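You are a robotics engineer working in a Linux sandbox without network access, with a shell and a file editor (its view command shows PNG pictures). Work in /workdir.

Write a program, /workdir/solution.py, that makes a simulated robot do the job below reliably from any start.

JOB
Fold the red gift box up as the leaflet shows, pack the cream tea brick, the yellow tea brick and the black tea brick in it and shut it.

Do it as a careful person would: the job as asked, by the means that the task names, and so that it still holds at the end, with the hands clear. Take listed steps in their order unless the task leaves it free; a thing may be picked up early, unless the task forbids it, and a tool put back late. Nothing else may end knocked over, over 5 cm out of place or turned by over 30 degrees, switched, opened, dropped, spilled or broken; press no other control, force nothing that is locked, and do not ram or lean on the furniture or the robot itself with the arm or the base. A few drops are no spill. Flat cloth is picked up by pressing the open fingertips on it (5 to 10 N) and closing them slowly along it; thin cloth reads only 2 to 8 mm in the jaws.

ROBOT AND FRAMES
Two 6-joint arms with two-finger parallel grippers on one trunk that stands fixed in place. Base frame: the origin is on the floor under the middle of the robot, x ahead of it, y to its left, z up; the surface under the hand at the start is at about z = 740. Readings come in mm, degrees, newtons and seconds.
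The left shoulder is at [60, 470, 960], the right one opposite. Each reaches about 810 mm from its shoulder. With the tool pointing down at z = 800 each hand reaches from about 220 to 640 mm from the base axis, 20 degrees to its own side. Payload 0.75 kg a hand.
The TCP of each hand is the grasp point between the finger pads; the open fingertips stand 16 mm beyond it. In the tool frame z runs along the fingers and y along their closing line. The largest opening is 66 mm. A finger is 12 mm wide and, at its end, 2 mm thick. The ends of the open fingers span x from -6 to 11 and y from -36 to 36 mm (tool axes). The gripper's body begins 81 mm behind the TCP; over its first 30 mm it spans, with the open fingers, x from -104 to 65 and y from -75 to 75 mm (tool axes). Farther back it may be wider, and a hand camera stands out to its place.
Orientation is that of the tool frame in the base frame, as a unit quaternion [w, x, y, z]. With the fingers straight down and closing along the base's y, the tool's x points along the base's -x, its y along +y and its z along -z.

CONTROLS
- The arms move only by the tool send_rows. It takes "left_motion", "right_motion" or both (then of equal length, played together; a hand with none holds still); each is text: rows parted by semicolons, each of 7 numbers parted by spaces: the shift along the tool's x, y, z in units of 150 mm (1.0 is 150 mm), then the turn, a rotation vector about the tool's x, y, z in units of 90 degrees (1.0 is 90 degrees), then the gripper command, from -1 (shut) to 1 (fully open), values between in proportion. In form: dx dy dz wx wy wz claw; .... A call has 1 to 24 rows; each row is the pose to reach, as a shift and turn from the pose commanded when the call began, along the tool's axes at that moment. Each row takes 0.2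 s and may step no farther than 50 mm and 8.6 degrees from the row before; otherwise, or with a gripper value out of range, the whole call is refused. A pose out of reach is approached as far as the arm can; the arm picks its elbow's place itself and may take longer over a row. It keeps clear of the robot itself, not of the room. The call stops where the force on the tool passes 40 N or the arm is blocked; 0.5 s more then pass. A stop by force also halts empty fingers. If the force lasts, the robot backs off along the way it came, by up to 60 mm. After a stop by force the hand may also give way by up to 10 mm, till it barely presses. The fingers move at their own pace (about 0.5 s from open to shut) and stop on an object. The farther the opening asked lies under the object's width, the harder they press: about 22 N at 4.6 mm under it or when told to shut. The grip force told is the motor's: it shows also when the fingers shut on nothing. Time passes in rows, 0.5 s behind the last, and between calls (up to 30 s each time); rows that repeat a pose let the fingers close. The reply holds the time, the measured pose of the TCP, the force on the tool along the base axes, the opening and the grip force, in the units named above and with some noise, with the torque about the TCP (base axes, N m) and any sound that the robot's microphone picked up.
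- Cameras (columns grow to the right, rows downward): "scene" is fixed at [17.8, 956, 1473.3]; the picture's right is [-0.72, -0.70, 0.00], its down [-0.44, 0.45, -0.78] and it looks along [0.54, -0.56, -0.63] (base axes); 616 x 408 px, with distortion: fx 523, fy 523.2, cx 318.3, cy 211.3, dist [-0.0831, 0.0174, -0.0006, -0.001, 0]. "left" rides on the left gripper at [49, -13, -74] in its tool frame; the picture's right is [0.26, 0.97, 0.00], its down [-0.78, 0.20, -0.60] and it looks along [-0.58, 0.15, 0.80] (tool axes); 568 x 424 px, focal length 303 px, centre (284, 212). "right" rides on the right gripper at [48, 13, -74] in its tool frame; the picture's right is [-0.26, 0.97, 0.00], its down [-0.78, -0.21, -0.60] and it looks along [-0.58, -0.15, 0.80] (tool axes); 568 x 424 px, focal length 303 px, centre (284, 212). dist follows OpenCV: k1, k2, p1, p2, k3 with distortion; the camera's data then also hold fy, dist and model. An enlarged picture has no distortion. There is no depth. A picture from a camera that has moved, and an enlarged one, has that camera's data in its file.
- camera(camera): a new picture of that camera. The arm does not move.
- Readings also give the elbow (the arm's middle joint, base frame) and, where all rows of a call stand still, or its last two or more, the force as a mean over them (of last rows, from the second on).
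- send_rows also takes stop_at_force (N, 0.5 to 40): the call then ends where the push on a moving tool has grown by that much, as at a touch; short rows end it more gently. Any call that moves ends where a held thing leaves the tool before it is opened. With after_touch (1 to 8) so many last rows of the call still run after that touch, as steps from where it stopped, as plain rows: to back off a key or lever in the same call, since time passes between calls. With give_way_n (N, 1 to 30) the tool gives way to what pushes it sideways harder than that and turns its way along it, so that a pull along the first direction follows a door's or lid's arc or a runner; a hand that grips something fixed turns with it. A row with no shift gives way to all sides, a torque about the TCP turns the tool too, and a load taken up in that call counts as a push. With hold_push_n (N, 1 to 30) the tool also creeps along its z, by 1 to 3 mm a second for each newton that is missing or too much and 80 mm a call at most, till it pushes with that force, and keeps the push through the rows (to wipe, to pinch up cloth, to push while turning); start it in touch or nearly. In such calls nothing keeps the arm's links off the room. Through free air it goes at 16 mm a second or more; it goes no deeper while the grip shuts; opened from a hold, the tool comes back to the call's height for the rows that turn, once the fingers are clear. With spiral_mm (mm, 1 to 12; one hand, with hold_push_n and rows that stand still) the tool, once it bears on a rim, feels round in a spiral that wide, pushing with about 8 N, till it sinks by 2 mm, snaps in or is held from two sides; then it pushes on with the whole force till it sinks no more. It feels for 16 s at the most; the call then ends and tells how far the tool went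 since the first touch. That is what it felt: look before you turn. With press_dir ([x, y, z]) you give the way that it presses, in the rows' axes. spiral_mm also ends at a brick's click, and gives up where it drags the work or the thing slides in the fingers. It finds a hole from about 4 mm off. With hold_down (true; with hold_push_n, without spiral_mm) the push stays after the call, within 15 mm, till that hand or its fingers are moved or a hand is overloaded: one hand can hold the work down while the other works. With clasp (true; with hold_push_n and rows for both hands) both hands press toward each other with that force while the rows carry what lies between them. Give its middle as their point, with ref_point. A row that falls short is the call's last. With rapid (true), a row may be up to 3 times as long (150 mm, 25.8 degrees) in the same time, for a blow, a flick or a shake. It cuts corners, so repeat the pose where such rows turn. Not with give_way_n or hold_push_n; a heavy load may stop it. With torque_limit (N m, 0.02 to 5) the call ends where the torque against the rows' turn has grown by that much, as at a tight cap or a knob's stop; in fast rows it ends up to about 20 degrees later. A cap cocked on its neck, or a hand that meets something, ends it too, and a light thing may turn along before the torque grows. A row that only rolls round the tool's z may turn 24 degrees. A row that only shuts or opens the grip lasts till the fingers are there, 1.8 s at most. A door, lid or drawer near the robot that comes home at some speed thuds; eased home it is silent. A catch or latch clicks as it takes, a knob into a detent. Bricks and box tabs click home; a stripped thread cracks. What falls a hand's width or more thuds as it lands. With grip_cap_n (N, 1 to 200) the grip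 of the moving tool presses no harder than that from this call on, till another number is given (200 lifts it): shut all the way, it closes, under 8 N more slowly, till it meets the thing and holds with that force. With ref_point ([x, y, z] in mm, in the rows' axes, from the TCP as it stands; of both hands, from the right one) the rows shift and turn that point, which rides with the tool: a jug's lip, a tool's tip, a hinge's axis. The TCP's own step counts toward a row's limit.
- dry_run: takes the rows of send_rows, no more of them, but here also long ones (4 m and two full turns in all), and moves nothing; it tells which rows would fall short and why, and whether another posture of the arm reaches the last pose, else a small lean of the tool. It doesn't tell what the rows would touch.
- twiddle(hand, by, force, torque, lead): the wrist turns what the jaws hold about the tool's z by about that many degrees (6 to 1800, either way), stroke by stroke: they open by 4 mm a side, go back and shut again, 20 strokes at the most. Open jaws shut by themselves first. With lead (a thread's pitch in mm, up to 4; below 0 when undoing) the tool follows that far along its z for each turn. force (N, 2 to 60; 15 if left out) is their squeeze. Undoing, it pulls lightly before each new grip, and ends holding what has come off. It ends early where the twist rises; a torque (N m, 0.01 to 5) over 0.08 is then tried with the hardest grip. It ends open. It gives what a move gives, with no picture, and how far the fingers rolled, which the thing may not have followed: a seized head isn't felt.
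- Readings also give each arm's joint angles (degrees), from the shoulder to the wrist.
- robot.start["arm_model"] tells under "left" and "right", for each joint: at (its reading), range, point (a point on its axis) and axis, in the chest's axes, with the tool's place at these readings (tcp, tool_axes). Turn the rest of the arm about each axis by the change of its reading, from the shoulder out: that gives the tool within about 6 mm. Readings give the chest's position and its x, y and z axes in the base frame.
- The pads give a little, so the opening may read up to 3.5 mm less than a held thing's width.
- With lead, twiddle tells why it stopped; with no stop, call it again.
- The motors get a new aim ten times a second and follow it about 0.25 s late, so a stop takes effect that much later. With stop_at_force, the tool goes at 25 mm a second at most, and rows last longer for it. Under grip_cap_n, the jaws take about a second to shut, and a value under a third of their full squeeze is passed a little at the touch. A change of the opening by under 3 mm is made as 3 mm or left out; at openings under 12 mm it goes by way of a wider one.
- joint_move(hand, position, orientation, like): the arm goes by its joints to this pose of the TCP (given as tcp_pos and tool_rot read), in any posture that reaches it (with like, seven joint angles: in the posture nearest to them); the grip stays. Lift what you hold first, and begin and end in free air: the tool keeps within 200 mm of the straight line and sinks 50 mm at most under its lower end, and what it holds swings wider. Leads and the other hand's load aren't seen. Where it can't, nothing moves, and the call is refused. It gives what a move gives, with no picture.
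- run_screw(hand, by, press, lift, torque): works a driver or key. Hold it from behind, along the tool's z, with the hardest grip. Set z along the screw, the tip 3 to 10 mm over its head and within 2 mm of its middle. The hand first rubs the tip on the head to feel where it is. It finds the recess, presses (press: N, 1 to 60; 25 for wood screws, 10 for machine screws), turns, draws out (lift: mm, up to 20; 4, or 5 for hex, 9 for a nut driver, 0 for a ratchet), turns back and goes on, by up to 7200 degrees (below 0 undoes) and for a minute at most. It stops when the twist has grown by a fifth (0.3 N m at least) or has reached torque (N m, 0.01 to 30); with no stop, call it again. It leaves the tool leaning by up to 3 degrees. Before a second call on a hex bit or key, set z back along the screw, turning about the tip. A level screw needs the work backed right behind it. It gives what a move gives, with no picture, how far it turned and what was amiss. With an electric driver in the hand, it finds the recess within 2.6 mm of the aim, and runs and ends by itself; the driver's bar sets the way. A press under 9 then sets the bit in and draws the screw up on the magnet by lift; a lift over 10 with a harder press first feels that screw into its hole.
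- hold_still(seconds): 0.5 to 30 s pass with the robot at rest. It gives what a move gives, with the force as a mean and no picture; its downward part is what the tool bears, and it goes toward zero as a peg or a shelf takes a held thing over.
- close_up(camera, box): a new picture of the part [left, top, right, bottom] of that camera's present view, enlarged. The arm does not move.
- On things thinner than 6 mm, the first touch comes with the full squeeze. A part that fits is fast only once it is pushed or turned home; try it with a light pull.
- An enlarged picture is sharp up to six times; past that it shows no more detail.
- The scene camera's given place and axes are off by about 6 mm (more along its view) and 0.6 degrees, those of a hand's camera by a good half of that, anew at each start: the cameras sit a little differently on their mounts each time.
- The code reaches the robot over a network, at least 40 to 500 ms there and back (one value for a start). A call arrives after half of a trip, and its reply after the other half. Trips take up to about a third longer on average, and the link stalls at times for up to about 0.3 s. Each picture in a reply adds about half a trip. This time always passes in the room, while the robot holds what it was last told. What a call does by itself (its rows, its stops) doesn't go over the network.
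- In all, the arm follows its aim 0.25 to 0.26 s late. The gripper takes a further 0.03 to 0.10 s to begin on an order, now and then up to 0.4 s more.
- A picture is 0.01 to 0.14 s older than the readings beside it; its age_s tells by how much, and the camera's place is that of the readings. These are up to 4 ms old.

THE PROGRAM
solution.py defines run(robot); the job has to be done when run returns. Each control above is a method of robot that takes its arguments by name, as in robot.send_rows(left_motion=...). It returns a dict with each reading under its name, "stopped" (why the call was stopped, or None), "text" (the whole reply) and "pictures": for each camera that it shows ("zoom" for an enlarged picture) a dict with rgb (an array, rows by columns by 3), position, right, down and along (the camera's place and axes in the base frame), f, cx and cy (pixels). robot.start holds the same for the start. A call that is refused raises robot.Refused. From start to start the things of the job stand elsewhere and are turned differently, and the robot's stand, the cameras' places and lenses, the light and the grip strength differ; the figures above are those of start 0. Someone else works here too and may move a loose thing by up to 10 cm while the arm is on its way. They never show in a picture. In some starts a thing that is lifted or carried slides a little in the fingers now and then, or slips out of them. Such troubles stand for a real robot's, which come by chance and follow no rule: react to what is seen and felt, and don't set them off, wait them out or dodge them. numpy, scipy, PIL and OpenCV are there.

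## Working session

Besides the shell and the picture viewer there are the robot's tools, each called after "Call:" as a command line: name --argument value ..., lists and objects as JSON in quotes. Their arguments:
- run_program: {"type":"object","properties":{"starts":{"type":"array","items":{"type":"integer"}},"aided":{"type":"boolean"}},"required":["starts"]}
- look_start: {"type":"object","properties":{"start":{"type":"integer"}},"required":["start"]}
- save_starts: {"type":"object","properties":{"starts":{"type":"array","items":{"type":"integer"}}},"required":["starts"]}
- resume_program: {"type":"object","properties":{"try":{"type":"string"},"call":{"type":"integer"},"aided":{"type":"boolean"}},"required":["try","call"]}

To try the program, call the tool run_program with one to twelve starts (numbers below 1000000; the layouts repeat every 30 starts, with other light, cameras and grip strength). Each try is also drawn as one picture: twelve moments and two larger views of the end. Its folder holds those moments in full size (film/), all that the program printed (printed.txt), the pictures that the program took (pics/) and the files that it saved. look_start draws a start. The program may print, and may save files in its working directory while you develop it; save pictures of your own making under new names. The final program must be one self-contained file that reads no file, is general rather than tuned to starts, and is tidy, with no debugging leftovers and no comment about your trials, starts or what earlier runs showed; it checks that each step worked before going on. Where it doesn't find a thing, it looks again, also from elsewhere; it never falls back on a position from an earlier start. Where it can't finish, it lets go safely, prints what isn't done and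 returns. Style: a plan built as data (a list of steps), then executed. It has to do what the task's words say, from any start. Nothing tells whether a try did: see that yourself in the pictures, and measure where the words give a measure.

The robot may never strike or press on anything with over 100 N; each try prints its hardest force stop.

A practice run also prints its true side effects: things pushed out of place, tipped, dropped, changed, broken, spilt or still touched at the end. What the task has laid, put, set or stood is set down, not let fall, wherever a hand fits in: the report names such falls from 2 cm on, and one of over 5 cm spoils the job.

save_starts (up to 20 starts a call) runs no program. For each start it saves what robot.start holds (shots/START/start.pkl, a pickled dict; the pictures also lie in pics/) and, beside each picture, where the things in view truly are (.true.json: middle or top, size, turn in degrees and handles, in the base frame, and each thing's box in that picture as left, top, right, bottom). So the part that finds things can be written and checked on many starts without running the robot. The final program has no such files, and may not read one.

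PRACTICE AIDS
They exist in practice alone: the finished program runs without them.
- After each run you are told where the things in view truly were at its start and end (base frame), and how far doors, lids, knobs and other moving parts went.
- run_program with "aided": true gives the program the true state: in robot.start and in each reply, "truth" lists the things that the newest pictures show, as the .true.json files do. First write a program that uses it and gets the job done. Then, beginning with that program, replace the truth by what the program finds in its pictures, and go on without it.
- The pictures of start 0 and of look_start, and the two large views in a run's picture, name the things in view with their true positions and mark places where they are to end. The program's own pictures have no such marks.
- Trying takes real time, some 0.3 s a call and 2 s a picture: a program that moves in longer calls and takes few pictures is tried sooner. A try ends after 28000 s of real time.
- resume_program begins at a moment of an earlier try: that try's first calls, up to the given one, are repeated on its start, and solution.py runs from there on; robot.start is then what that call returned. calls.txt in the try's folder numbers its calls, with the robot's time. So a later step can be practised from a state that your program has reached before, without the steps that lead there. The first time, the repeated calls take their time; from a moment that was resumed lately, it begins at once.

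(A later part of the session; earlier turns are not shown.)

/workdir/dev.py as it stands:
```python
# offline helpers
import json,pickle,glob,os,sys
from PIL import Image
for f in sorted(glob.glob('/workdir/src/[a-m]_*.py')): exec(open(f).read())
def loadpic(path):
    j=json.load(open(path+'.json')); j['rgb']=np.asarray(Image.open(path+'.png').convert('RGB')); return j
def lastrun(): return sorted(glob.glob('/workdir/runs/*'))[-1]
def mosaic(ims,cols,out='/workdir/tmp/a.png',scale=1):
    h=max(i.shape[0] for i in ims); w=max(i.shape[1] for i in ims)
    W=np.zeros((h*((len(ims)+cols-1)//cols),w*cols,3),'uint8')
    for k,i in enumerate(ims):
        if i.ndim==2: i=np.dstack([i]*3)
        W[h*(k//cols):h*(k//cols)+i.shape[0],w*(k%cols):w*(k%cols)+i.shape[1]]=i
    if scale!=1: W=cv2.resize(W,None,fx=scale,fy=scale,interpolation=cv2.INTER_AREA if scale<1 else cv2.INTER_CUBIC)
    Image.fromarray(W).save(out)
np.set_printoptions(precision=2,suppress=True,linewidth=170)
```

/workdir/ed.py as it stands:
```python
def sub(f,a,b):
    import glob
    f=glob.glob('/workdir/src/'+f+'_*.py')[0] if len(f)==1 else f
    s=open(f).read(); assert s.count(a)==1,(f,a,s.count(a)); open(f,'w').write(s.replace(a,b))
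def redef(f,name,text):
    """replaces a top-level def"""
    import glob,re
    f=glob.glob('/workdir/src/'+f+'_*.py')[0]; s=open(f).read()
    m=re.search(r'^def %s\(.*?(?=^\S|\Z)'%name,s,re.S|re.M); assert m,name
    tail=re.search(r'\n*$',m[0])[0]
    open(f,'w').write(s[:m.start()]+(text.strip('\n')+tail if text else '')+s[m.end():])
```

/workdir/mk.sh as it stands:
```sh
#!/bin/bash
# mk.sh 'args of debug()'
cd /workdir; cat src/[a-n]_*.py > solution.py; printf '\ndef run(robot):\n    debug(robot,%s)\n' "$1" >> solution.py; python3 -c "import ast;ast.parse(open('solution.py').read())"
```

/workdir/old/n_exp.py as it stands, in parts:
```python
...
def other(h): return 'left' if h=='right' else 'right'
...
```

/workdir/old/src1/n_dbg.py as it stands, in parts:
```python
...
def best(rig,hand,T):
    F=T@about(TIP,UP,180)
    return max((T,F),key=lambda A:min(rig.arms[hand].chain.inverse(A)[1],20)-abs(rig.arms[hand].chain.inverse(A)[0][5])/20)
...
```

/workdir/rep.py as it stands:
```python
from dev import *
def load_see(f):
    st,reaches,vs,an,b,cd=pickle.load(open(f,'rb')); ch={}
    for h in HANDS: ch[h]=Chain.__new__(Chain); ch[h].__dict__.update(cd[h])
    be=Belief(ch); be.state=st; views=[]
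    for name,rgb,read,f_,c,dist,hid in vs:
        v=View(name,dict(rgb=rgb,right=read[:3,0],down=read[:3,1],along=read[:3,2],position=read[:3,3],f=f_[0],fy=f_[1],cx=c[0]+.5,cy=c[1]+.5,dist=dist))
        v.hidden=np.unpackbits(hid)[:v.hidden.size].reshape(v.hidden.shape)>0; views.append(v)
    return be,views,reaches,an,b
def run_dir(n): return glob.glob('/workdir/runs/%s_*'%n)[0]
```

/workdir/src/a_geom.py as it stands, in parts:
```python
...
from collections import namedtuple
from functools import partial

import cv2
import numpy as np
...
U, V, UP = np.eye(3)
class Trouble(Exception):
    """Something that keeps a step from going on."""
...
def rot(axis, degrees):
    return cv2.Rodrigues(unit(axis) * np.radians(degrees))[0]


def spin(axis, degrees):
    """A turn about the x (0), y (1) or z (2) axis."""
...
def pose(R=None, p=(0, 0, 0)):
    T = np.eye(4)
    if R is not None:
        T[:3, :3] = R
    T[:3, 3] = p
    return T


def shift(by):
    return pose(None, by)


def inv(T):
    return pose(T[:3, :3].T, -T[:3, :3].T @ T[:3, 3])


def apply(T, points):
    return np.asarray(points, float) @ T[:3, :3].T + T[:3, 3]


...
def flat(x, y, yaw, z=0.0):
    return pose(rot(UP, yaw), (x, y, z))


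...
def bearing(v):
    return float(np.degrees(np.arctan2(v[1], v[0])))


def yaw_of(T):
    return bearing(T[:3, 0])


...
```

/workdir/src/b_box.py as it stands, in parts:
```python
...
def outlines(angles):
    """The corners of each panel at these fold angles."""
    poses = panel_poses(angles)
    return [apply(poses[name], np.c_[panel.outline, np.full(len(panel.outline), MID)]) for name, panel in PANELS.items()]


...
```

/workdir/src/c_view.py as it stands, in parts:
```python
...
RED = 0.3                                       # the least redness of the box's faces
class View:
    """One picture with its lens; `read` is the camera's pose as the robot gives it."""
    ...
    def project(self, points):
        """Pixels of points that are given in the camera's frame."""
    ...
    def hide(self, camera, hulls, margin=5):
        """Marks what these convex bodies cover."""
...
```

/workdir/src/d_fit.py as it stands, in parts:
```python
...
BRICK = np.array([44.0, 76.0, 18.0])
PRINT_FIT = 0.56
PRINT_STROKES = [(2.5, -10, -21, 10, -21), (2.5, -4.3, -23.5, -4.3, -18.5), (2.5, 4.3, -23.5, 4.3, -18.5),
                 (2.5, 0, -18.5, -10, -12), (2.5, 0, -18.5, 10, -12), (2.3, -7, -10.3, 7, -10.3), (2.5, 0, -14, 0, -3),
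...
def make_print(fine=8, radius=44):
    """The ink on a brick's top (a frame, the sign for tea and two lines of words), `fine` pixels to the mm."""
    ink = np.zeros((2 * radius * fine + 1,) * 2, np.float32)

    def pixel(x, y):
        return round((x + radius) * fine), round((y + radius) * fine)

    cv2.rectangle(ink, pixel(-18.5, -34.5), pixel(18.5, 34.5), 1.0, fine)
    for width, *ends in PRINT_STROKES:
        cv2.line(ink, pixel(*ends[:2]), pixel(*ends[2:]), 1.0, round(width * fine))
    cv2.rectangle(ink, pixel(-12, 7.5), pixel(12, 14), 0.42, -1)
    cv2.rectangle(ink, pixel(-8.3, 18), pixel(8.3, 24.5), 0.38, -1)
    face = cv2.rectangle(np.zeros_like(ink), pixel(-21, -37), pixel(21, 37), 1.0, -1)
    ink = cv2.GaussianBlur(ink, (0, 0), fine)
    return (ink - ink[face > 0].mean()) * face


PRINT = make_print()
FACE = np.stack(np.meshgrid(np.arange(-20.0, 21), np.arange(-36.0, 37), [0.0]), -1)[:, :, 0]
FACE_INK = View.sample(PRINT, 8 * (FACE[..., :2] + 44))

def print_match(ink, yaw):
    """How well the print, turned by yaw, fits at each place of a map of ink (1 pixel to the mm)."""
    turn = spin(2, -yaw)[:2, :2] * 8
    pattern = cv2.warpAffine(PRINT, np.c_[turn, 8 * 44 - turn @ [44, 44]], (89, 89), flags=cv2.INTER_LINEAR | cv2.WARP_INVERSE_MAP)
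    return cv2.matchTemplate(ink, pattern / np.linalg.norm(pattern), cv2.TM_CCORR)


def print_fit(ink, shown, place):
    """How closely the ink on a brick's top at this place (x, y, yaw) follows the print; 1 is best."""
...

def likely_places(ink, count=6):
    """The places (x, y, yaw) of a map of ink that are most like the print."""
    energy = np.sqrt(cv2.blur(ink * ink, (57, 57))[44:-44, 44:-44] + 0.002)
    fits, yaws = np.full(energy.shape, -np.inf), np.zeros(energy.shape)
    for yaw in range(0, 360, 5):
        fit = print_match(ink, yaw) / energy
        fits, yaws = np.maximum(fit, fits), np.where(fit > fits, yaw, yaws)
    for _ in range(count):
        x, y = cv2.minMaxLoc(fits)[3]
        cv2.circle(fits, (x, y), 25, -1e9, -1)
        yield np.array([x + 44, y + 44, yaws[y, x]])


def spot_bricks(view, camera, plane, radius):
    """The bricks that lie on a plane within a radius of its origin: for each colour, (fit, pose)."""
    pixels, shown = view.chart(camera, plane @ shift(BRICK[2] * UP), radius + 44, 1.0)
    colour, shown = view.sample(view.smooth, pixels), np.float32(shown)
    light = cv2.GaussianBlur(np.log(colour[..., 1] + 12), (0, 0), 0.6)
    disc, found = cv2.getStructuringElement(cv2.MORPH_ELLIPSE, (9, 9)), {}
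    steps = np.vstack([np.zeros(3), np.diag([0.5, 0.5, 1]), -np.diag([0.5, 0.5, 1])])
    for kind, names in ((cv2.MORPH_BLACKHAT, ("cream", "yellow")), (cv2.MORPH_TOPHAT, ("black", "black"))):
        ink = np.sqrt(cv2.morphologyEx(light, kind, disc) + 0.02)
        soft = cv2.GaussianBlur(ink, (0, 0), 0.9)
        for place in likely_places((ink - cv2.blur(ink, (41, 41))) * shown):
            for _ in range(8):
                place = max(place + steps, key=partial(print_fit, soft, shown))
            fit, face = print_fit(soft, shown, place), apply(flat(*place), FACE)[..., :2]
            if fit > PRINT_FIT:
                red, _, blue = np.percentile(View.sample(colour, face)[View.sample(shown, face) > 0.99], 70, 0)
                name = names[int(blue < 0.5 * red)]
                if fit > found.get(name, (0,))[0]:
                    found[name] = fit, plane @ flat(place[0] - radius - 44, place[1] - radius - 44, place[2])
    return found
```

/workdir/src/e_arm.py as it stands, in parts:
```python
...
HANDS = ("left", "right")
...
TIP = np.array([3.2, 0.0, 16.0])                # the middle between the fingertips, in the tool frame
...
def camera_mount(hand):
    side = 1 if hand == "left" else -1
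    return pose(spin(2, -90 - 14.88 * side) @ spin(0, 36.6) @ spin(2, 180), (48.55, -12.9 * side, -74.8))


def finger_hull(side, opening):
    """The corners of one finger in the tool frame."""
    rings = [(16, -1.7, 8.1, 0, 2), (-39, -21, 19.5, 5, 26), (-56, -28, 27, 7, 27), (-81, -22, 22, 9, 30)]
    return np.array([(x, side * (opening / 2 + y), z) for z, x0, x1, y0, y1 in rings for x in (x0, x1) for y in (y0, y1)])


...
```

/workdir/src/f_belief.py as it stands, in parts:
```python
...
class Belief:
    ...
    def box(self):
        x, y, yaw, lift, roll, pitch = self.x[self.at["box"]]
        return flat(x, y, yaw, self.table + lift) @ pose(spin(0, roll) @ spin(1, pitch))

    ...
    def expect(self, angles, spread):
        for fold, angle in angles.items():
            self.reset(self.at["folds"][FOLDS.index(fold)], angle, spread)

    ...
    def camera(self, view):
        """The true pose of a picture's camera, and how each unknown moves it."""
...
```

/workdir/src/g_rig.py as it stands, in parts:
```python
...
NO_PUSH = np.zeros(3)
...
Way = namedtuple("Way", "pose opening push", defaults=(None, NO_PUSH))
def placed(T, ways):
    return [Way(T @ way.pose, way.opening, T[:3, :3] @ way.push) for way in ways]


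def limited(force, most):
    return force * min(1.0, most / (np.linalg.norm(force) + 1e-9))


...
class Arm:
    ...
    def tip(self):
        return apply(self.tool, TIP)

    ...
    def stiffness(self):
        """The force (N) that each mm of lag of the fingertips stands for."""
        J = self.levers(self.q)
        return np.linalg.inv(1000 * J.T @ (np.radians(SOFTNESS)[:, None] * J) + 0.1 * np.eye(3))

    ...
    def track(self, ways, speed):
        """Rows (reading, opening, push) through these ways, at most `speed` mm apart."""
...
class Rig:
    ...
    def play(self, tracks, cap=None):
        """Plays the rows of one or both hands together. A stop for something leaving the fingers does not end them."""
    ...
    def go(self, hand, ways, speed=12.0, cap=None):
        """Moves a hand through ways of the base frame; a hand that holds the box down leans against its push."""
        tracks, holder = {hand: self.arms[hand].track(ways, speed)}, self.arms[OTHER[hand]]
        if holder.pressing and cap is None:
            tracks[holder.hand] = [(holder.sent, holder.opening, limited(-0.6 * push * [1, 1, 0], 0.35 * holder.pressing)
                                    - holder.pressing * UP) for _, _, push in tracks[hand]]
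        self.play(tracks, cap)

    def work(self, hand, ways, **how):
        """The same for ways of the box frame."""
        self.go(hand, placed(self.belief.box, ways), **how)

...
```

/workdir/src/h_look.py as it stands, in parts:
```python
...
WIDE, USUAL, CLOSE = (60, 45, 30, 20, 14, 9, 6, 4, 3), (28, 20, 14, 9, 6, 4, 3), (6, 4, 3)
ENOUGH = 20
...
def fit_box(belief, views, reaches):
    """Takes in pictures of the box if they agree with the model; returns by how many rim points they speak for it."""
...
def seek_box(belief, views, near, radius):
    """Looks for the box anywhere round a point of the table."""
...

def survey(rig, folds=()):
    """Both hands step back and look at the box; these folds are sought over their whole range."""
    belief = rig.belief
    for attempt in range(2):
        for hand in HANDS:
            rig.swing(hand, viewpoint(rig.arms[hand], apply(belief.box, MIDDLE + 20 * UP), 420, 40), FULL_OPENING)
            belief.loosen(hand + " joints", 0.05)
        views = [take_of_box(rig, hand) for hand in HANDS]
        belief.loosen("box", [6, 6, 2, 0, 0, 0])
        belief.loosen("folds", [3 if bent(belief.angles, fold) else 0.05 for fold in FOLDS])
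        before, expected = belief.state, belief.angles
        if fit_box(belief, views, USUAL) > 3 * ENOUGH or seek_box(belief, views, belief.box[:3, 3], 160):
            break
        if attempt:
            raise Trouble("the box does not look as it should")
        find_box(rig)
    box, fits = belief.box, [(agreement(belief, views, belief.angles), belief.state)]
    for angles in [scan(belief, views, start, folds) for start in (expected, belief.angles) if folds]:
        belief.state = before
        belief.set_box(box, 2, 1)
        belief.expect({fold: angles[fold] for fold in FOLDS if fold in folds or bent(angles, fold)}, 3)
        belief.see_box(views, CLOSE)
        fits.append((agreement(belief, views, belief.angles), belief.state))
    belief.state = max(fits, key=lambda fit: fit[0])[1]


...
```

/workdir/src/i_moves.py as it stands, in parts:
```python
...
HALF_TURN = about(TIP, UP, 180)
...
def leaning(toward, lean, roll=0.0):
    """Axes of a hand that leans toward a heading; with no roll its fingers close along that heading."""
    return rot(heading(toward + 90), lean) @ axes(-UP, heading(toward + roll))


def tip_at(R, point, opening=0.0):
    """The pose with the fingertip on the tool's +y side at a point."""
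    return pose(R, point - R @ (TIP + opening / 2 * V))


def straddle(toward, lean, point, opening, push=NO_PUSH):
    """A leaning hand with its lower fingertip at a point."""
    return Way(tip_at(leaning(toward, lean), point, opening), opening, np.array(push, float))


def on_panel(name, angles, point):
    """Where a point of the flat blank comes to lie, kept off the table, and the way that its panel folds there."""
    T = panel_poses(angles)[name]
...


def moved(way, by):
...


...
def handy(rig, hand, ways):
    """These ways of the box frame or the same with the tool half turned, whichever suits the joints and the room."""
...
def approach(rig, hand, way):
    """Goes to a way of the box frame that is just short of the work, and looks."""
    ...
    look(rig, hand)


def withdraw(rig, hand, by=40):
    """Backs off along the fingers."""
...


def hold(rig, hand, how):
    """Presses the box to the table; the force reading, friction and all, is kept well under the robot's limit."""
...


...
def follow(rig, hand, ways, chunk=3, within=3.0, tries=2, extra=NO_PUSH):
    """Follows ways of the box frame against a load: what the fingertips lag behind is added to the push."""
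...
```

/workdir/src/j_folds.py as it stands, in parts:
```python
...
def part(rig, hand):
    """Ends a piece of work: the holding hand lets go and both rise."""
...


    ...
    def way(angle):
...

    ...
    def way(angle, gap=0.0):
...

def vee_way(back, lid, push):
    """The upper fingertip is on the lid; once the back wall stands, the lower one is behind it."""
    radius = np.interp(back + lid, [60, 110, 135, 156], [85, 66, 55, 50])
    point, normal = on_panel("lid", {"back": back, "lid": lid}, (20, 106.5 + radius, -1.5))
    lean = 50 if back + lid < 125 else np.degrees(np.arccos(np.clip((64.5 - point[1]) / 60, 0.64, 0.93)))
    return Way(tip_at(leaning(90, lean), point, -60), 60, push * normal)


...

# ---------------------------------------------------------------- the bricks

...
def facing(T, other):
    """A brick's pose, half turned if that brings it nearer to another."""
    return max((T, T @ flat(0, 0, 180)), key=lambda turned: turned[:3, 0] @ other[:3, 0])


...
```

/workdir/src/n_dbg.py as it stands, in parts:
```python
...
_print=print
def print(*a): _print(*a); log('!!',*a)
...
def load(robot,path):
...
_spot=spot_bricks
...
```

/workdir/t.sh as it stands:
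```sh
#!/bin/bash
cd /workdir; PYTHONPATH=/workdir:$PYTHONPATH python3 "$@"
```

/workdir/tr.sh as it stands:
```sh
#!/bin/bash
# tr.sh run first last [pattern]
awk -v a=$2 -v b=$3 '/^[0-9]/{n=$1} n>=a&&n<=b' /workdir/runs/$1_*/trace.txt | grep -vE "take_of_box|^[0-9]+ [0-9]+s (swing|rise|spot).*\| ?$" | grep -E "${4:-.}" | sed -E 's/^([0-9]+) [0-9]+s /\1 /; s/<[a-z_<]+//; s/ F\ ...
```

```bash
cd /workdir && python3 - <<'E'
from ed import *
sub('d','PRINT_FIT = 0.56\n','PRINT_FIT = 0.62\n')
sub('d','''    ink = cv2.GaussianBlur(ink, (0, 0), fine)
    return (ink - ink[face > 0].mean()) * face


PRINT = make_print()
''','''    ink = cv2.GaussianBlur(ink, (0, 0), fine)
    return (ink - ink[face > 0].mean()) * face, face


PRINT, PRINT_AREA = make_print()
''')
sub('d','''(a frame, the sign for tea and two lines of words), `fine` pixels to the mm."""''','''(a frame, the sign for tea, two lines of words) and the top's area; `fine` pixels to the mm."""''')
redef('d','print_match','''
def turned(pattern, yaw):
    """A pattern of the print, turned and brought to 1 pixel to the mm."""
    turn = spin(2, -yaw)[:2, :2] * 8
    return cv2.warpAffine(pattern, np.c_[turn, 8 * 44 - turn @ [44, 44]], (89, 89), flags=cv2.INTER_LINEAR | cv2.WARP_INVERSE_MAP)
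''')
redef('d','likely_places','''
def likely_places(ink, count=5):
    """The places (x, y, yaw) of a map of ink that are most like the print."""
    fits, yaws = -np.inf, 0
    for half in range(0, 180, 5):
        area = turned(PRINT_AREA, half)
        total, squares = (cv2.matchTemplate(values, area, cv2.TM_CCORR) for values in (ink, ink * ink))
        spread = np.sqrt(np.maximum(squares - total ** 2 / area.sum(), 0) + 3)
        for yaw in (half, half + 180):
            fit = cv2.matchTemplate(ink, turned(PRINT, yaw), cv2.TM_CCORR) / spread
            fits, yaws = np.maximum(fit, fits), np.where(fit > fits, yaw, yaws)
    for _ in range(count):
        x, y = cv2.minMaxLoc(fits)[3]
        cv2.circle(fits, (x, y), 25, -1e9, -1)
        yield np.array([x + 44, y + 44, yaws[y, x]])
''')
sub('d','''        ink = np.sqrt(cv2.morphologyEx(light, kind, disc) + 0.02)
        soft = cv2.GaussianBlur(ink, (0, 0), 0.9)
        for place in likely_places((ink - cv2.blur(ink, (41, 41))) * shown):
            for _ in range(8):
                place = max(place + steps, key=partial(print_fit, soft, shown))
            fit, face = print_fit(soft, shown, place), apply(flat(*place), FACE)[..., :2]
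''','''        ink = cv2.GaussianBlur(np.sqrt(cv2.morphologyEx(light, kind, disc) + 0.02), (0, 0), 0.9)
        for place in likely_places((ink - cv2.blur(ink, (41, 41))) * shown):
            for _ in range(8):
                place = max(place + steps, key=partial(print_fit, ink, shown))
            fit, face = print_fit(ink, shown, place), apply(flat(*place), FACE)[..., :2]
''')
sub('j','key=lambda turned: turned[:3, 0] @ other[:3, 0])','key=lambda option: option[:3, 0] @ other[:3, 0])')
E
./t.sh tmp/v2.py | tr '\n' ';'; ls runs/071_start12/pics | grep png | tr '\n' ' '
cat > tmp/b2.py <<'E'
from dev import *
import dev; dev.PRINT_FIT=.3
exec(open('src/n_dbg.py').read())
d=glob.glob('runs/071_*')[0]
rig,k=load(None,d+'/ck_700.pkl'); be=rig.belief
for f in sorted(glob.glob(d+'/pics/*_right.png'))[-14:]:
    v=View('right',loadpic(f[:-4])); C=be.camera(v)[0]
    v.hide(C,[apply(C@inv(camera_mount('right')),finger_hull(s,66)) for s in (1,-1)])
    _print(f[-14:],{c:(round(f,2),T[:2,3],round(yaw_of(T))) for c,(f,T) in _spot(v,C,be.box@shift(3*UP),130).items()})
E
./t.sh tmp/b2.py
```

```text
0 3 ['b 0.55 d13 a2'] 1.1s;1 3 ['y 0.49 d19 a2', 'b 0.48 d25 a5'] 1.1s;2 3 ['c 0.49 d40 a-29'] 1.1s;3 3 [] 1.1s;4 3 ['b 0.54 d3 a1'] 1.1s;5 3 ['b 0.43 d213 a-45'] 1.1s;6 3 ['c 0.50 d67 a-11', 'b 0.57 d20 a-3'] 1.1s;7 3 ['c 0.47 d131 a32', 'b 0.55 d6 a2'] 1.1s;8 3 ['b 0.55 d19 a-3'] 1.1s;9 3 ['b 0.55 d11 a-3'] 1.1s;10 3 ['b 0.45 d12 a1'] 1.2s;11 3 ['b 0.53 d16 a-2'] 1.2s;12 3 ['b 0.60 d20 a-2'] 1.2s;13 3 [] 1.2s;14 3 ['b 0.49 d42 a4'] 1.2s;15 3 [] 1.1s;16 3 ['b 0.49 d16 a1'] 1.2s;17 3 [] 1.2s;18 3 ['b 0.42 d33 a-76'] 1.2s;19 3 [] 1.3s;713_right.png 718_right.png 723_right.png 724_right.png 730_right.png 735_right.png 740_right.png 741_right.png 746_right.png 751_right.png 756_right.png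 757_right.png 762_right.png 767_right.png 773_right.png 778_right.png 783_right.png 788_right.png 793_right.png 799_left.png 800_right.png 803_right.png 809_right.png 814_right.png 819_right.png 824_right.png 829_right.png /762_right.png {'cream': (0.76, array([344.2, -74.8]), -179), 'yellow': (0.76, array([397.2, -73.1]), -180), 'black': (0.81, array([451.7, -70.9]), 1)}
/767_right.png {'yellow': (0.81, array([397.2, -73.6]), -179), 'cream': (0.84, array([344.2, -75.3]), -178), 'black': (0.73, array([451.7, -71.9]), 1)}
/773_right.png {'cream': (0.83, array([342.7, -75.3]), -179), 'yellow': (0.8, array([395.7, -73.6]), -179), 'black': (0.73, array([449.7, -71.9]), 1)}
/778_right.png {'cream': (0.83, array([343.7, -75.3]), -178), 'yellow': (0.76, array([396.2, -73.6]), -179), 'black': (0.44, array([ 288., -110.]), -11)}
/783_right.png {'cream': (0.82, array([342.7, -75.3]), -179), 'yellow': (0.8, array([395.7, -74.1]), -179), 'black': (0.73, array([449.7, -71.9]), 1)}
/788_right.png {'cream': (0.84, array([343.7, -75.3]), -178), 'yellow': (0.76, array([396.2, -73.6]), -179), 'black': (0.45, array([403.7, -47.4]), -19)}
/793_right.png {'cream': (0.83, array([342.7, -75.3]), -179), 'yellow': (0.81, array([395.7, -73.6]), -179), 'black': (0.73, array([450.2, -71.4]), 0)}
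/800_right.png {'yellow': (0.73, array([397.7, -73.6]), -179), 'cream': (0.77, array([344.2, -74.8]), -179), 'black': (0.58, array([452.2, -71.9]), 1)}
/803_right.png {'yellow': (0.82, array([397.2, -73.6]), -179), 'cream': (0.83, array([344.2, -75.3]), -178), 'black': (0.73, array([451.7, -71.9]), 1)}
/809_right.png {'cream': (0.82, array([343.2, -75.3]), -178), 'yellow': (0.8, array([395.7, -74.1]), -179), 'black': (0.73, array([449.7, -71.9]), 1)}
/814_right.png {'cream': (0.83, array([343.7, -75.3]), -178), 'yellow': (0.74, array([396.7, -73.6]), -179), 'black': (0.45, array([350.7, -49.1]), -16)}
/819_right.png {'cream': (0.83, array([342.8, -75.8]), -178), 'yellow': (0.81, array([395.7, -74.1]), -179), 'black': (0.72, array([449.7, -71.9]), 1)}
/824_right.png {'cream': (0.84, array([343.7, -75.3]), -178), 'yellow': (0.76, array([396.7, -73.6]), -179), 'black': (0.46, array([403.7, -47.9]), -20)}
/829_right.png {'yellow': (0.8, array([395.7, -73.6]), -179), 'cream': (0.83, array([343.2, -75.3]), -178), 'black': (0.72, array([450.2, -71.9]), 1)}
```

```bash
cd /workdir && ./mk.sh 'ck=("071",700),tries=2'
```

```text
(no output)
```

Call:
resume_program --try "071_start12" --call 700 --aided true

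```text
start 12: the program ran to its end; ended at 1312 s after 84 calls; force stops 0; side effects: none; picture: runs/072_start12/film.png
truly, at the start (base frame, mm): red gift box middle [406.0, 112.0, 741.0], turned 31.0 degrees; tea brick middle [551.0, -61.0, 749.0], turned 58.0 degrees; red gift box inside top [405.0, 113.0, 743.0], turned 31.0 degrees; tea brick middle [279.0, -153.0, 749.0], turned 10.0 degrees; tea brick middle [368.0, -188.0, 749.0], turned 105.0 degrees; red gift box back wall middle [363.0, 185.0, 741.0], turned to -0.0 degrees (shut 90.0, open 0.0); red gift box left back ear middle [257.0, 121.0, 741.0], turned to 0.0 degrees (shut 90.0, open 0.0); red gift box left side middle [299.0, 49.0, 741.0], turned to 0.0 degrees (shut 90.0, open 0.0); red gift box lid middle [323.0, 253.0, 741.0], turned to -0.0 degrees (shut 90.0, open 0.0); red gift box left lid wing middle [224.0, 197.0, 741.0], turned to 0.0 degrees (shut 90.0, open 0.0); red gift box left front ear middle [343.0, -26.0, 741.0], turned to -0.0 degrees (shut 90.0, open 0.0); red gift box front wall middle [449.0, 39.0, 741.0], turned to -0.0 degrees (shut 90.0, open 0.0); red gift box lid flap middle [285.0, 317.0, 741.0], turned to 0.0 degrees (shut 90.0, open 0.0); red gift box right back ear middle [470.0, 247.0, 741.0], turned to 0.0 degrees (shut 90.0, open 0.0); red gift box right lid wing middle [419.0, 313.0, 741.0], turned to 0.0 degrees (shut 90.0, open 0.0); red gift box wall top middle [462.0, 17.0, 741.0], turned to -0.0 degrees (shut 90.0, open 0.0)
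truly, at the end (base frame, mm): red gift box front wall middle [402.0, -135.0, 764.0], turned to 89.3 degrees (shut 90.0, open 0.0); lid core middle [255.0, -680.0, 758.0], turned -84.0 degrees; leaflet middle [700.0, 476.0, 873.0], turned -91.0 degrees; red gift box lid flap middle [404.0, -19.0, 898.0], turned to 47.1 degrees (shut 90.0, open 0.0); red gift box left side middle [301.0, -72.0, 764.0], turned to 89.1 degrees (shut 90.0, open 0.0); samples carton middle [705.0, -310.0, 815.0], turned -87.0 degrees; lid core middle [255.0, -760.0, 758.0], turned -88.0 degrees
truly, parts that move: red gift box back wall turns from 90 (shut) to 0 (open) degrees: -0 at the start, -0 to 90.6 on the way, 51.5 at the end; red gift box left back ear turns from 90 (shut) to 0 (open) degrees: 0 at the start, 0 to 91 on the way, 89.1 at the end; red gift box left side turns from 90 (shut) to 0 (open) degrees: 0 at the start, 0 to 89.2 on the way, 89.1 at the end; red gift box lid turns from 90 (shut) to 0 (open) degrees: -0 at the start, -0 to 84.6 on the way, 48.7 at the end; red gift box left lid wing turns from 90 (shut) to 0 (open) degrees: 0 at the start, 0 to 94.1 on the way, 94 at the end; red gift box left front ear turns from 90 (shut) to 0 (open) degrees: -0 at the start, -0 to -0 on the way, -0 at the end; red gift box front wall turns from 90 (shut) to 0 (open) degrees: -0 at the start, -0 to 89.9 on the way, 89.3 at the end; red gift box lid flap turns from 90 (shut) to 0 (open) degrees: 0 at the start, 0 to 111.7 on the way, 47.1 at the end
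shut the lid: the red box is nowhere in sight
shut the lid: the red box is nowhere in sight
```

```bash
cd /workdir && cat runs/072_*/log.txt | cut -c1-250; F=1 ./tr.sh 072 700 790 | head -70
```

```text
26 check the bricks [704 1199s/4s] box [401. -76.] 1 err [ 1.3 -3.5 -0.6] -0.7 front=89(90) top=89(81) inner=90(101) back=36(35) lid=19(20) flap=47(47) rs=90(89) rbe=100(100) rw=93(90) ls=89(89) lbe=91(92) lw=94(96)
!! shut the lid: the red box is nowhere in sight
!! shut the lid: the red box is nowhere in sight
27 shut the lid FAILED [784 1312s/99s] box [402. -76.] 1 err [-1.2 -1.7 -0.6] 2.0 top=89(81) inner=90(101) back=52(88) lid=49(92) flap=47(86) rbe=91(100) rw=93(90) lbe=89(92)
701 swing l[-56 499 255] lag[3 -2 -1] w66.0 F[1 0 0 0] | front=89 top=89 inner=90 back=36 lid=19 flap=47 rs=90 rbe=100 rw=93 lbe=91 lw=94 x=400 y=-72 z=741 yaw=2
702 swing r[ 5 -27 155] lag[-21 -18 -19] w66.0 F[15 14 2 0] | ls=89
   spot yellow 0.82 [397. -74.] err [ 0.5 -3.5] -1; cream 0.84 [344. -76.] err [ 1.5 -2.5] -1; black 0.73 [452. -72.] err [-0.  -5.5] -1
== 27 shut the lid
707 travel r[-18 -54 61] lag[0 1 1] w0.0 F[1 -1 4 26] | 
   look r 41/47 [-0.7  0.5  0.4]
709 hold r[-18 -53 46] lag[0 0 1] w0.0 F[2 1 12 26] | 
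711 travel l[20 213 68] lag[0 0 0] w60.0 F[-1 2 3 0] r[-18 -53 46] lag[0 0 2] w0.0 F[1 2 14 26] | 
   look l 12/13 [ 1.   0.6 -0. ]
713 shut l[20 53 79] lag[0 -9 -14] w60.0 F[-7 9 4 0] r[-18 -53 46] lag[0 0 2] w0.0 F[0 0 14 26] | back=86 lid=36
714 shut l[19 44 66] lag[1 0 -1] w60.3 F[-7 8 6 1] r[-18 -53 46] lag[0 0 2] w0.0 F[0 1 13 26] | back=91 lid=42
715 shut r[-18 -98 59] lag[0 0 1] w0.0 F[9 5 -7 26] | back=89 lid=38 y=-82
716 shut l[20 41 56] lag[0 0 -1] w60.3 F[-9 9 6 1] | back=91 lid=51
717 shut r[-17 -61 130] lag[2 1 2] w0.0 F[-8 -6 3 26] | 
718 shut l[18 41 52] lag[2 0 3] w60.0 F[-6 8 4 0] r[-16 -60 97] lag[1 0 1] w0.0 F[3 -1 6 26] | back=87 lid=60 flap=66
719 shut l[17 40 53] lag[2 1 3] w60.0 F[0 1 2 0] r[-16 -58 87] lag[1 1 2] w0.0 F[-9 -7 5 26] | back=86 lid=66 y=-77
720 shut l[18 40 52] lag[2 1 3] w60.3 F[-5 6 0 1] r[-16 -52 79] lag[1 0 1] w0.0 F[-9 -9 6 26] | back=84 lid=70 flap=82 rbe=91 lbe=90 y=-75
721 shut l[19 42 52] lag[1 -1 3] w60.3 F[-7 10 2 1] r[-12 -46 76] lag[-3 1 -2] w0.0 F[-8 -12 6 25] | flap=96 rbe=90 lbe=89 x=401 y=-73 yaw=1
722 shut l[20 43 52] lag[0 -1 2] w60.3 F[-9 12 3 1] r[-13 -43 73] lag[-2 0 -1] w0.0 F[-8 -12 4 26] | flap=103 y=-72
723 shut l[23 43 54] lag[-3 -2 -2] w60.3 F[-11 14 2 1] r[-12 -42 69] lag[-3 -2 -2] w0.0 F[-1 -6 5 25] | lid=69 flap=106 x=403 yaw=-1
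724 shut l[23 42 54] lag[-3 -1 -4] w60.3 F[-10 15 4 1] r[-15 -43 62] lag[0 -2 -1] w0.0 F[-1 -5 5 25] | back=85 lid=68 flap=109
725 shut l[23 39 54] lag[-3 1 -5] w60.3 F[-9 13 4 1] r[-15 -44 57] lag[0 -2 -1] w0.0 F[3 -1 4 26] | back=87 flap=112
726 shut l[23 38 53] lag[-3 1 -6] w60.3 F[-7 14 6 2] r[-16 -47 54] lag[1 -2 -0] w0.0 F[2 0 5 26] | back=89 lid=66 flap=107
727 shut l[23 37 52] lag[-3 2 -7] w60.6 F[-7 13 7 1] r[-16 -50 51] lag[1 0 1] w0.0 F[2 0 2 26] | back=90 flap=103
728 withdraw r[-14 -102 98] lag[-1 -1 1] w0.0 F[8 5 -7 26] | lid=70 flap=51 lbe=90 x=402 y=-73
729 follow l[19 38 44] lag[1 1 -1] w60.3 F[-10 11 4 2] | lid=76
730 follow l[19 38 42] lag[1 1 1] w60.3 F[-10 10 5 1] | lid=78
731 follow l[19 38 39] lag[1 1 1] w60.3 F[-10 10 5 1] | lid=82
732 follow l[20 38 39] lag[0 0 -2] w60.0 F[-11 13 6 1] | flap=50
733 follow l[20 38 39] lag[0 0 -2] w60.3 F[-12 12 8 0] | flap=46
734 follow l[20 38 38] lag[0 0 -3] w60.3 F[-7 9 9 1] | lid=84 flap=44
735 follow l[20 38 38] lag[0 0 -3] w60.3 F[-8 9 11 1] | flap=42 x=403
736 follow l[20 37 38] lag[0 1 -3] w60.3 F[-12 13 11 0] | lid=84 flap=38 rbe=91
737 follow l[20 37 38] lag[0 1 -3] w60.3 F[-3 3 11 0] | lbe=91 y=-74
738 shut l[20 64 85] lag[0 -1 -0] w60.0 F[10 -12 -5 0] | back=69 lid=58 flap=47 lbe=89
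739 rise l[20 64 102] lag[0 -1 0] w60.0 F[0 1 -7 0] | back=65 lid=56
741 swing l[-100 223 267] lag[1 -1 2] w66.0 F[7 -8 1 0] | lid=49
742 swing r[-116 -117 267] lag[1 1 1] w66.0 F[0 -1 -8 0] | back=52
   survey lr 225/383 
   seek_box lr 56/283 
   seek_box lr 65/230 
   seek_box lr 38/327 
   seek_box lr 41/309 
   seek_box s 107/175 
   seek_box s 105/175 
   seek_box s 0/0 
   seek_box s 0/0 
   seek_box l 0/0 
   seek_box l 0/0 
   seek_box l 56/200 
   seek_box l 53/181 
   seek_box r 74/126 
   seek_box r 63/133 
   seek_box l 0/6 
   seek_box l 0/7 
761 let_go l[-57 498 254] lag[1 -1 1] w66.0 F[-7 1 -5 0] | 
762 let_go r[-71 -342 254] lag[1 -1 0] w66.0 F[7 1 1 0] | 
   survey lr 228/384 
   seek_box lr 62/265 
   seek_box lr 54/297 
   seek_box lr 40/322 
   seek_box lr 40/307 
   seek_box s 104/173 
   seek_box s 108/175 
   seek_box s 0/0 
   seek_box s 0/0 
   seek_box l 0/0 
   seek_box l 0/0 
   seek_box l 53/199 
   seek_box l 35/161 
```

```bash
cd /workdir && grep -n "def tuck2" -A48 old/n_exp.py | cut -c1-220; grep -n "def vee" -A14 old/n_exp.py | cut -c1-200; tail -32 runs/056_*/log.txt | cut -c1-220
```

```text
629:def tuck2(rig,h,flip,top=109):
630-    be=rig.belief; o=other(h); A,O=rig.arms[h],rig.arms[o]
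631-    B=be.box; R=B[:3,:3]
632-    T=be.tool(o,O.sent); rig.go(o,pose(None,R@(0,-45,12))@T)
633-    V=[vee_pose(90,l,flip) for l in (50,55,60)]; rig.go(h,*[B@T for T,w,n in V],opening=[w for T,w,n in V],push=-6*UP); st(rig,h,'vee')
634-    f0=be.angles['flap']; l=57
635-    fo=pick_flip(rig,o,lambda f:[tuck_pose(l,a,f)[0] for a in (f0,top)])
636-    T=B@tuck_pose(l-4,f0,fo,off=20)[0]; rig.go(o,pose(None,R@(0,-30,-5))@T,T)
637-    eo=np.zeros(3); eh=np.zeros(3); slide=0
638-    steps=[(57,60),(58,75),(60,92),(61,top),(62,top),(65,top),(68,top),(71,top),(73.5,top-1),(76,top-3)]
639-    for l,a in steps:
640-        Tv,w,n=vee_pose(90,max(l,60),flip); Tq,_,m=tuck_pose(l,a,fo,r=np.interp(l,[70,76],[28,22]))
641-        F=9*np.clip((a-f0)/45,0,1); Bo=pose(None,R@(0,slide,0))@B
642-        rig.play({h:rig.track(h,[B@Tv],opening=w,push=R@([0,-F*.85,-3]+eh)),o:rig.track(o,[Bo@Tq],push=R@(m*F+eo))})
643-        lag=(apply(B@Tv,TIP)-A.tip)@R; low=max(apply(inv(B)@A.tool,TIP+[0,s*A.width/2,0])[1] for s in (1,-1))
644-        slide=low-63 if F>5 else 0
645-        lo=(apply(pose(None,R@(0,slide,0))@B@Tq,TIP)-O.tip)@R
646-        eh+=.5*R.T@rig.stiffness(h)@R@lag; eo+=.6*R.T@rig.stiffness(o)@R@lo
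647-        st(rig,o,'%d %d lag %s %s slide %.1f e %s %s'%(l,a,lag[1:],lo[1:],slide,eh[1:],eo[1:]))
648-    snap(rig,'in',(0,-20,40),130); save(rig,'in')
649-    unhold(rig,o,70); st(rig,h,'alone')
650-    for a,f in ((84,10),(90,15),(92,20)):
651-        T,w,n=vee_pose(90,a,flip); rig.go(h,B@T,B@T,opening=w,push=-f*UP); st(rig,h,f)
652-    for z in (0,8,50): rig.go(h,pose(None,B[:3,:3]@(0,z/2,z))@B@T); st(rig,h,z)
653-    park(rig,o,200); park(rig,h,200); rig.robot.hold_still(seconds=5); snap(rig,'end',(0,-20,40),130); save(rig,'end')
593:def vee_pose(back,lid,flip,u=20,w=60):
594-    s=np.interp(back+lid,[60,110,135,156,180],[85,66,55,50,50]); M=panel_poses({'back':back,'lid':lid})['lid']; p=apply(M,(u,106.5+s,-1.5))
595-    lean=50 if back+lid<125 else np.degrees(np.arccos(np.clip((64.5-p[1])/w,0.64,.93)))
596-    w=w if lean>22 else min(w,(64.5-p[1])/.93)
597-    R=posture(np.eye(4),(0,1),lean,(0,flip)); return at(R,p,finger(R,np.array([0,-1.,0]),w)),w,M[:3,2]
598-def tuck_pose(lid,flap,flip,r=27,u=-15,off=0):
599-    M=panel_poses({'back':90,'lid':lid,'flap':flap})['flap']; p=apply(M,(u,219.5+r,-1.5-off))
600-    return hold_pose(p,270,48,90+90*flip),0,M[:3,2]
601-def shut(rig,h,top=106):
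602-    be=rig.belief; o=other(h); an=dict(be.angles); b0,l0=an['back'],an['lid']
603-    path=lambda f:[vee_pose(a,l0+10*(a-b0)/(90-b0),f) for a in np.linspace(b0,90,9)]+[vee_pose(90,l,f) for l in np.linspace(l0+14,45,3)]
604-    flip=pick_flip(rig,h,lambda f:[p[0] for p in path(f)]+[vee_pose(90,90,f)[0]]); P=path(flip)
605-    H=horn(rig,o,-20); print('gap',min(hand_gap(T,w,H,0) for T,w,n in P))
606-    T0=pose(None,(0,14,-4))@P[0][0]; T=hover(rig,h,pose(None,(0,30,0))@T0,60,up=0,high=150); B=be.box; rig.go(h,B@T0); st(rig,h,'under')
607-    def push(path,f=4):tail: cannot open 'runs/056_*/log.txt' for reading: No such file or directory
```

```bash
cd /workdir && ls runs/056_*/ | head -30 | tr '\n' ' '; tail -26 runs/056_*/printed.txt | cut -c1-260; grep -n "^702 \|^701 " -A2 runs/072_*/trace.txt | cut -c1-200; grep -n "\[702\]" runs/072_*/log.txt
```

```text
calls.txt ck_626.pkl ck_641.pkl film film.png pics printed.txt snap_0612.jpg snap_0626.jpg snap_0641.jpg solution.py [612 988s] pre box [412, -65, 741] 1 tilt 0 front=90 top=91 inner=88 back=90 lid=42 flap=47 rw=93 ls=90 lbe=93 lw=92
  vee l [20.6 67.1 34. ] [20.6 20.3 72.9] w 60.9 F [-9.  9.  6.] g 0.8 | [412, -71] t0 front=89 top=91 inner=88 back=91 lid=53 flap=48 rw=93 ls=90 lbe=93 lw=92
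  57 60 lag [-0.5  3.2] [-0.9 -0.8] slide 0.0 e [0.4 1.1] [-0.9 -0.2] r [-15.1 -58.6  98.8] [-15.1 -58.6  98.8] w 0.0 F [ 4. -1.  5.] g 14.0 | [412, -71] t0 back=90 lid=57 flap=63
  58 75 lag [1.6 1.2] [0.1 1.8] slide 0.1 e [2.5 2.1] [-1.   0.6] r [-16.5 -56.9  87.6] [-16.5 -56.9  87.6] w 0.0 F [-6. -7.  6.] g 14.2 | [412, -66] t0 lid=63
  60 92 lag [1.7 1.2] [0.1 0.6] slide 0.1 e [4.7 3.2] [-0.5  0.3] r [-16.5 -52.2  79.1] [-16.5 -52.2  79.1] w 0.0 F [-8. -9.  6.] g 13.8 | [412, -66] t0 back=87 lid=67 flap=80
  61 109 lag [-0.   1.3] [ 1.7 -1.6] slide 1.9 e [5.4 3.9] [ 2.6 -1.7] r [-14.1 -45.   75.9] [-14.1 -45.   75.9] w 0.0 F [-8. -9.  6.] g 14.0 | [413, -66] t0 back=84 flap=96 lbe=92
  62 109 lag [-0.3  0.8] [-0.4 -0.8] slide 2.0 e [5.5 4.2] [ 1.9 -1.6] r [-14.  -43.3  73.2] [-14.  -43.3  73.2] w 0.0 F [ -8. -10.   6.] g 14.1 | [413, -66] t0 flap=102 lbe=91
  65 109 lag [-0.8 -1.2] [-1.1 -1.8] slide 2.5 e [4.1 3.3] [ 1.3 -2.5] r [-14.8 -43.3  68.5] [-14.8 -43.3  68.5] w 0.0 F [-4. -5.  5.] g 13.9 | [413, -65] t0 lid=69 flap=103
  68 109 lag [ 0.1 -2.6] [-2.1 -0.1] slide 1.5 e [3.4 2.3] [-1.4 -1.6] r [-15.5 -44.1  61.2] [-15.5 -44.1  61.2] w 0.0 F [-2. -4.  5.] g 13.7 | [413, -65] t0 back=85 flap=106
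  71 109 lag [ 0.8 -3.5] [-1.8 -1.3] slide 0.9 e [3.1 1.2] [-3.7 -1.1] r [-13.9 -45.7  57.6] [-13.9 -45.7  57.6] w 0.0 F [ 2. -2.  4.] g 13.5 | [413, -65] t0 back=86
  73 108 lag [ 0.8 -3.8] [-2.  -1.2] slide 1.0 e [ 2.7 -0.1] [-6.5 -0.3] r [-13.9 -46.2  55.2] [-13.9 -46.2  55.2] w 0.0 F [ 3. -1.  4.] g 13.7 | [413, -65] t0 lid=71
  76 106 lag [ 0.6 -1.2] [ 0.1 -0.8] slide 1.2 e [ 3.4 -0.1] [-6.3 -0.7] r [-14.2 -49.2  52.5] [-14.2 -49.2  52.5] w 0.0 F [ 4. -1.  5.] g 14.5 | [413, -65] t0 back=85 lid=77 flap=98
[626 1002s] in box [413, -65, 741] 0 tilt 0 front=89 top=91 inner=88 back=85 lid=77 flap=98 rs=89 rw=93 ls=90 lbe=89 lw=92
checkpoint in call 626
  alone l [20.8 63.8 30.2] [20.8 12.6 62.7] w 60.6 F [-4.  8.  5.] g 0.5 | [413, -65] t0 flap=92 rs=90 lbe=89
  10 l [18.1 68.2 16.1] [18.2 14.6 45.1] w 60.9 F [-9. 10.  6.] g 0.9 | [413, -64] t0 back=87 lid=95 flap=85 rw=92 lw=91
  15 l [18.7 66.7 15.8] [18.4 12.8 44.1] w 60.9 F [-9. 10. 13.] g 1.7 | [413, -64] t0 back=89 lid=94 flap=86
  20 l [18.7 66.7 15.8] [18.4 12.4 44.1] w 61.2 F [-8.  9. 18.] g 3.1 | [413, -64] t0 
  0 l [19.8 65.3 17.3] [19.4 11.8 45.2] w 60.3 F [-10.  10.   3.] g 0.1 | [413, -64] t0 back=87 lid=95 flap=84
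  8 l [21.  70.2 26.6] [20.5 16.8 54.5] w 60.3 F [ 11. -13.  -4.] g 0.1 | [413, -64] t0 
  50 l [20.2 89.8 69.4] [20.  36.6 97.7] w 60.3 F [ 11. -11.  -5.] g 0.0 | [413, -64] t0 
[641 1026s] end box [413, -64, 741] 0 tilt 0 front=89 top=91 inner=88 back=87 lid=95 flap=84 rs=89 rw=92 ls=90 lbe=89 lw=91
checkpoint end call 641
2:701 1193s swing<stow<look_over l[-56 499 255] lag[3 -2 -1] w66.0 F[1 0 0 0] | front=89 top=89 inner=90 back=36 lid=19 flap=47 rs=90 rbe=100 rw=93 lbe=91 lw=94 x=400 y=-72 z=741 yaw=2
3:702 1198s swing<look_over<count_bricks r[ 5 -27 155] lag[-21 -18 -19] w66.0 F[15 14 2 0] | ls=89
4-703 1199s swing<look_over<count_bricks r[-15 -45 137] lag[0 0 -0] w66.0 F[12 12 0 0] | 
5-704 1199s spot<look_over<count_bricks | 
```

```bash
cd /workdir && python3 - <<'E'
from ed import *
s=open('src/j_folds.py').read()
a=s.index('def vee_way'); b=s.index('# ---------------------------------------------------------------- the bricks')
s=s[:a]+'''def vee_way(back, lid, push=NO_PUSH):
    """The upper fingertip is on the lid; once the back wall stands, the lower one is behind it."""
    radius = np.interp(back + lid, [60, 110, 135, 156], [85, 66, 55, 50])
    point, _ = on_panel("lid", {"back": back, "lid": lid}, (5, 106.5 + radius, -1.5))
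    lean = 50 if back + lid < 125 else np.degrees(np.arccos(np.clip((64.5 - point[1]) / 60, 0.64, 0.93)))
    return Way(tip_at(leaning(90, lean), point, -60), 60, np.array(push, float))


def pusher_way(lid, flap, push, off=0.0):
    """Closed fingertips on the outside of the lid's flap."""
    radius = np.interp(lid, [70, 77], [26, 20])
    point, normal = on_panel("flap", {"back": 90, "lid": lid, "flap": flap}, (0, 219.5 + radius, -1.5 - off))
    return straddle(270, 48, point, 0, push * normal)


def same_turn(way, like):
    """A way with the tool half turned if that brings it nearer to another."""
    return way if way.pose[:3, 0] @ like.pose[:3, 0] > 0 else way._replace(pose=way.pose @ HALF_TURN)


def tuck_flap(rig, vee, pusher):
    """The left hand brings the lid down while the right one bends the flap in behind the front wall.

    The flap is bent no farther than it must be: its spring against the front wall is what keeps the lid shut.
    The lid's angle and the box's sliding are told from the left hand's fingertips, and the right hand keeps up with both.
    """
    box, flap = rig.belief.box, rig.belief.angles["flap"]
    lid, slide, extra = 57.0, 0.0, {hand: np.zeros(3) for hand in HANDS}
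    stages = [(58, 62), (59, 77), (60, 92), (61, 107), (62, 107)] + [(angle, 107) for angle in (65, 68, 71, 74, 77)]
    for aim, bend in stages:
        force = 9 * np.clip((bend - flap) / 45, 0, 1)
        for _ in range(4):
            lead = min(lid + 2.5, aim + 1)
            wanted = {"left": same_turn(vee_way(90, max(aim, 60), (0, -0.85 * force, -3 - 3 * (aim > 62))), vee),
                      "right": same_turn(pusher_way(lead, bend, force), pusher)}
            frames = {"left": box, "right": box @ shift(slide * V)}
            rig.play({hand: arm.track(placed(frames[hand], [wanted[hand]._replace(push=limited(wanted[hand].push + extra[hand], 22))]), 12)
                      for hand, arm in rig.arms.items()})
            left = rig.arms["left"]
            tips = [apply(inv(box) @ left.tool, TIP + side * left.width / 2 * V) for side in (1, -1)]
            upper, lower = sorted(tips, key=lambda tip: tip[1])
            slide = lower[1] - 63 if force > 5 else 0.0
            lid = 90 - bearing((61.5 + slide - upper[1], upper[2] - 46.5)) + 1.7
            frames["right"] = box @ shift(slide * V)
            for hand, arm in rig.arms.items():
                lag = apply(frames[hand] @ wanted[hand].pose, TIP) - arm.tip
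                extra[hand] += 0.6 * box[:3, :3].T @ arm.stiffness() @ lag
            if lid > aim - 2:
                break
        else:
            raise Trouble("the lid does not come down")


def shut(rig, holder):
    """Raises the back wall by the lid, tucks the flap in and presses the lid home."""
    belief, right = rig.belief, rig.arms["right"]
    back, lid, flap = (belief.angles[fold] for fold in ("back", "lid", "flap"))
    angles = [(back + s * (90 - back), max(lid, min(lid + 10 * s, 45))) for s in np.linspace(0, 1, 9)]
    angles += [(90, angle) for angle in np.linspace(angles[-1][1], max(lid, 45), 3)]
    rising = [vee_way(a, b, 3.5 * rot(U, a + b) @ UP) for a, b in angles]
    over = [vee_way(90, angle, (0, -3, -5)) for angle in np.linspace(max(lid, 50), 60, 3)]
    closing = [vee_way(90, angle, -8 * UP) for angle in (81, 85, 88, 91)]
    ways = iter(handy(rig, "left", rising + over + closing))
    rising, over, closing = ([next(ways) for _ in stage] for stage in (rising, over, closing))
    pusher, _ = handy(rig, "right", [pusher_way(53, flap, 0, 20), pusher_way(77, 107, 0)])
    hold(rig, "right", holder)
    approach(rig, "left", Way(shift(44 * V - 4 * UP) @ rising[0].pose, 60))
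    belief.expect({"back": 88, "lid": 92, "flap": 86}, 3)
    rig.work("left", rising)
    right.pressing = 0.0
    rig.go("right", [moved(Way(right.goal), belief.box[:3, :3] @ (0, -45, 12))])
    rig.work("left", over)
    rig.work("right", [moved(pusher, (0, -30, -5)), pusher])
    tuck_flap(rig, over[-1], pusher, flap)
    withdraw(rig, "right", 70)
    follow(rig, "left", closing, chunk=1, within=2)
    rig.work("left", [closing[-1]._replace(push=-15 * UP)] * 2)
    rig.work("left", [Way(shift(by * (UP + V / 2)) @ closing[-1].pose) for by in (8, 50)])
    part(rig, "left")


'''+s[b:]
s=s.replace('def tuck_flap(rig, vee, pusher):','def tuck_flap(rig, vee, pusher, flap):').replace('''    box, flap = rig.belief.box, rig.belief.angles["flap"]
    lid, slide,''','''    box = rig.belief.box
    lid, slide,''')
open('src/j_folds.py','w').write(s)

sub('h','''def survey(rig''','''def rough_scan(belief, views, folds):
    """The angles of these folds, sought two at a time, at which the box's shape covers the red of the pictures best."""
    sights = [(view, inv(belief.camera(view)[0]) @ belief.box,
               np.where(view.hidden, 0, np.where(view.redness > RED, 1, -1))[::4, ::4]) for view in views]

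    def coverage(angles):
        rings, score = outlines(angles), 0
        for view, to_camera, votes in sights:
            shape = np.zeros(votes.shape, np.uint8)
            for ring in rings:
                cv2.fillPoly(shape, [np.int32(view.project(apply(to_camera, ring)) * 4)], 1, shift=4)
            score += votes[shape > 0].sum()
        return score

    angles, folds = belief.angles, list(folds)
    for pair in [folds[k:k + 2] for k in range(max(len(folds) - 1, 1))]:
        angles = max(({**angles, **dict(zip(pair, values))} for values in product(range(0, 121, 6), repeat=len(pair))), key=coverage)
    return {fold: angles[fold] for fold in folds}


def refind(belief, views, folds):
    """Fits the box to pictures: as expected, with these folds at other angles, or at another place."""
    before = belief.state
    for moved_away, refolded in product((False, True), (False, True)):
        if refolded:
            belief.expect(rough_scan(belief, views, folds), 6)
        if seek_box(belief, views, belief.box[:3, 3], 160) if moved_away else fit_box(belief, views, USUAL) > 3 * ENOUGH:
            return True
        belief.state = before
    return False


def survey(rig''')
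sub('h','if fit_box(belief, views, USUAL) > 3 * ENOUGH or seek_box(belief, views, belief.box[:3, 3], 160):','if refind(belief, views, folds):')
sub('a','from functools import partial\n','from functools import partial\nfrom itertools import product\n')
sub('h','product((False, True), (False, True))','product((False, True), (False, True) if folds else (False,))')
E
cat > tmp/g4.py <<'E'
from rep import *
import time
d=run_dir('072'); print(sorted(glob.glob(d+'/see_*'))[:5])
be,views,reaches,an,b=load_see(sorted(glob.glob(d+'/see_*'))[2])
t=time.time(); print(rough_scan(be,views,('back','lid','flap')),time.time()-t)
print(refind(be,views,('back','lid','flap')),{f:round(be.angles[f]) for f in ('back','lid','flap')},an,time.time()-t)
E
./t.sh tmp/g4.py; ./mk.sh 'ck=("072",704),tries=2'
```

```text
['/workdir/runs/072_start12/see_0708.pkl', '/workdir/runs/072_start12/see_0712.pkl', '/workdir/runs/072_start12/see_0744.pkl', '/workdir/runs/072_start12/see_0745.pkl', '/workdir/runs/072_start12/see_0748.pkl']
{'back': 66, 'lid': 36, 'flap': 78} 0.5595264434814453
True {'back': 56, 'lid': 44, 'flap': 60} {'front': 89.3, 'top': 89.2, 'inner': 89.9, 'back': 51.5, 'lid': 48.7, 'flap': 47.1, 'right side': 89.9, 'right back ear': 90.8, 'right wing': 93.0, 'left side': 89.1, 'left back ear': 89.1, 'left wing': 94.0} 1.4820165634155273
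```

```bash
cd /workdir && python3 - <<'E'
from ed import *
sub('j','lid = 90 - bearing((61.5 + slide - upper[1], upper[2] - 46.5)) + 1.7','lid = 93.4 - bearing((61.5 + slide - upper[1], upper[2] - 46.5))')
E
./mk.sh 'ck=("072",704),tries=2'
```

```text
(no output)
```

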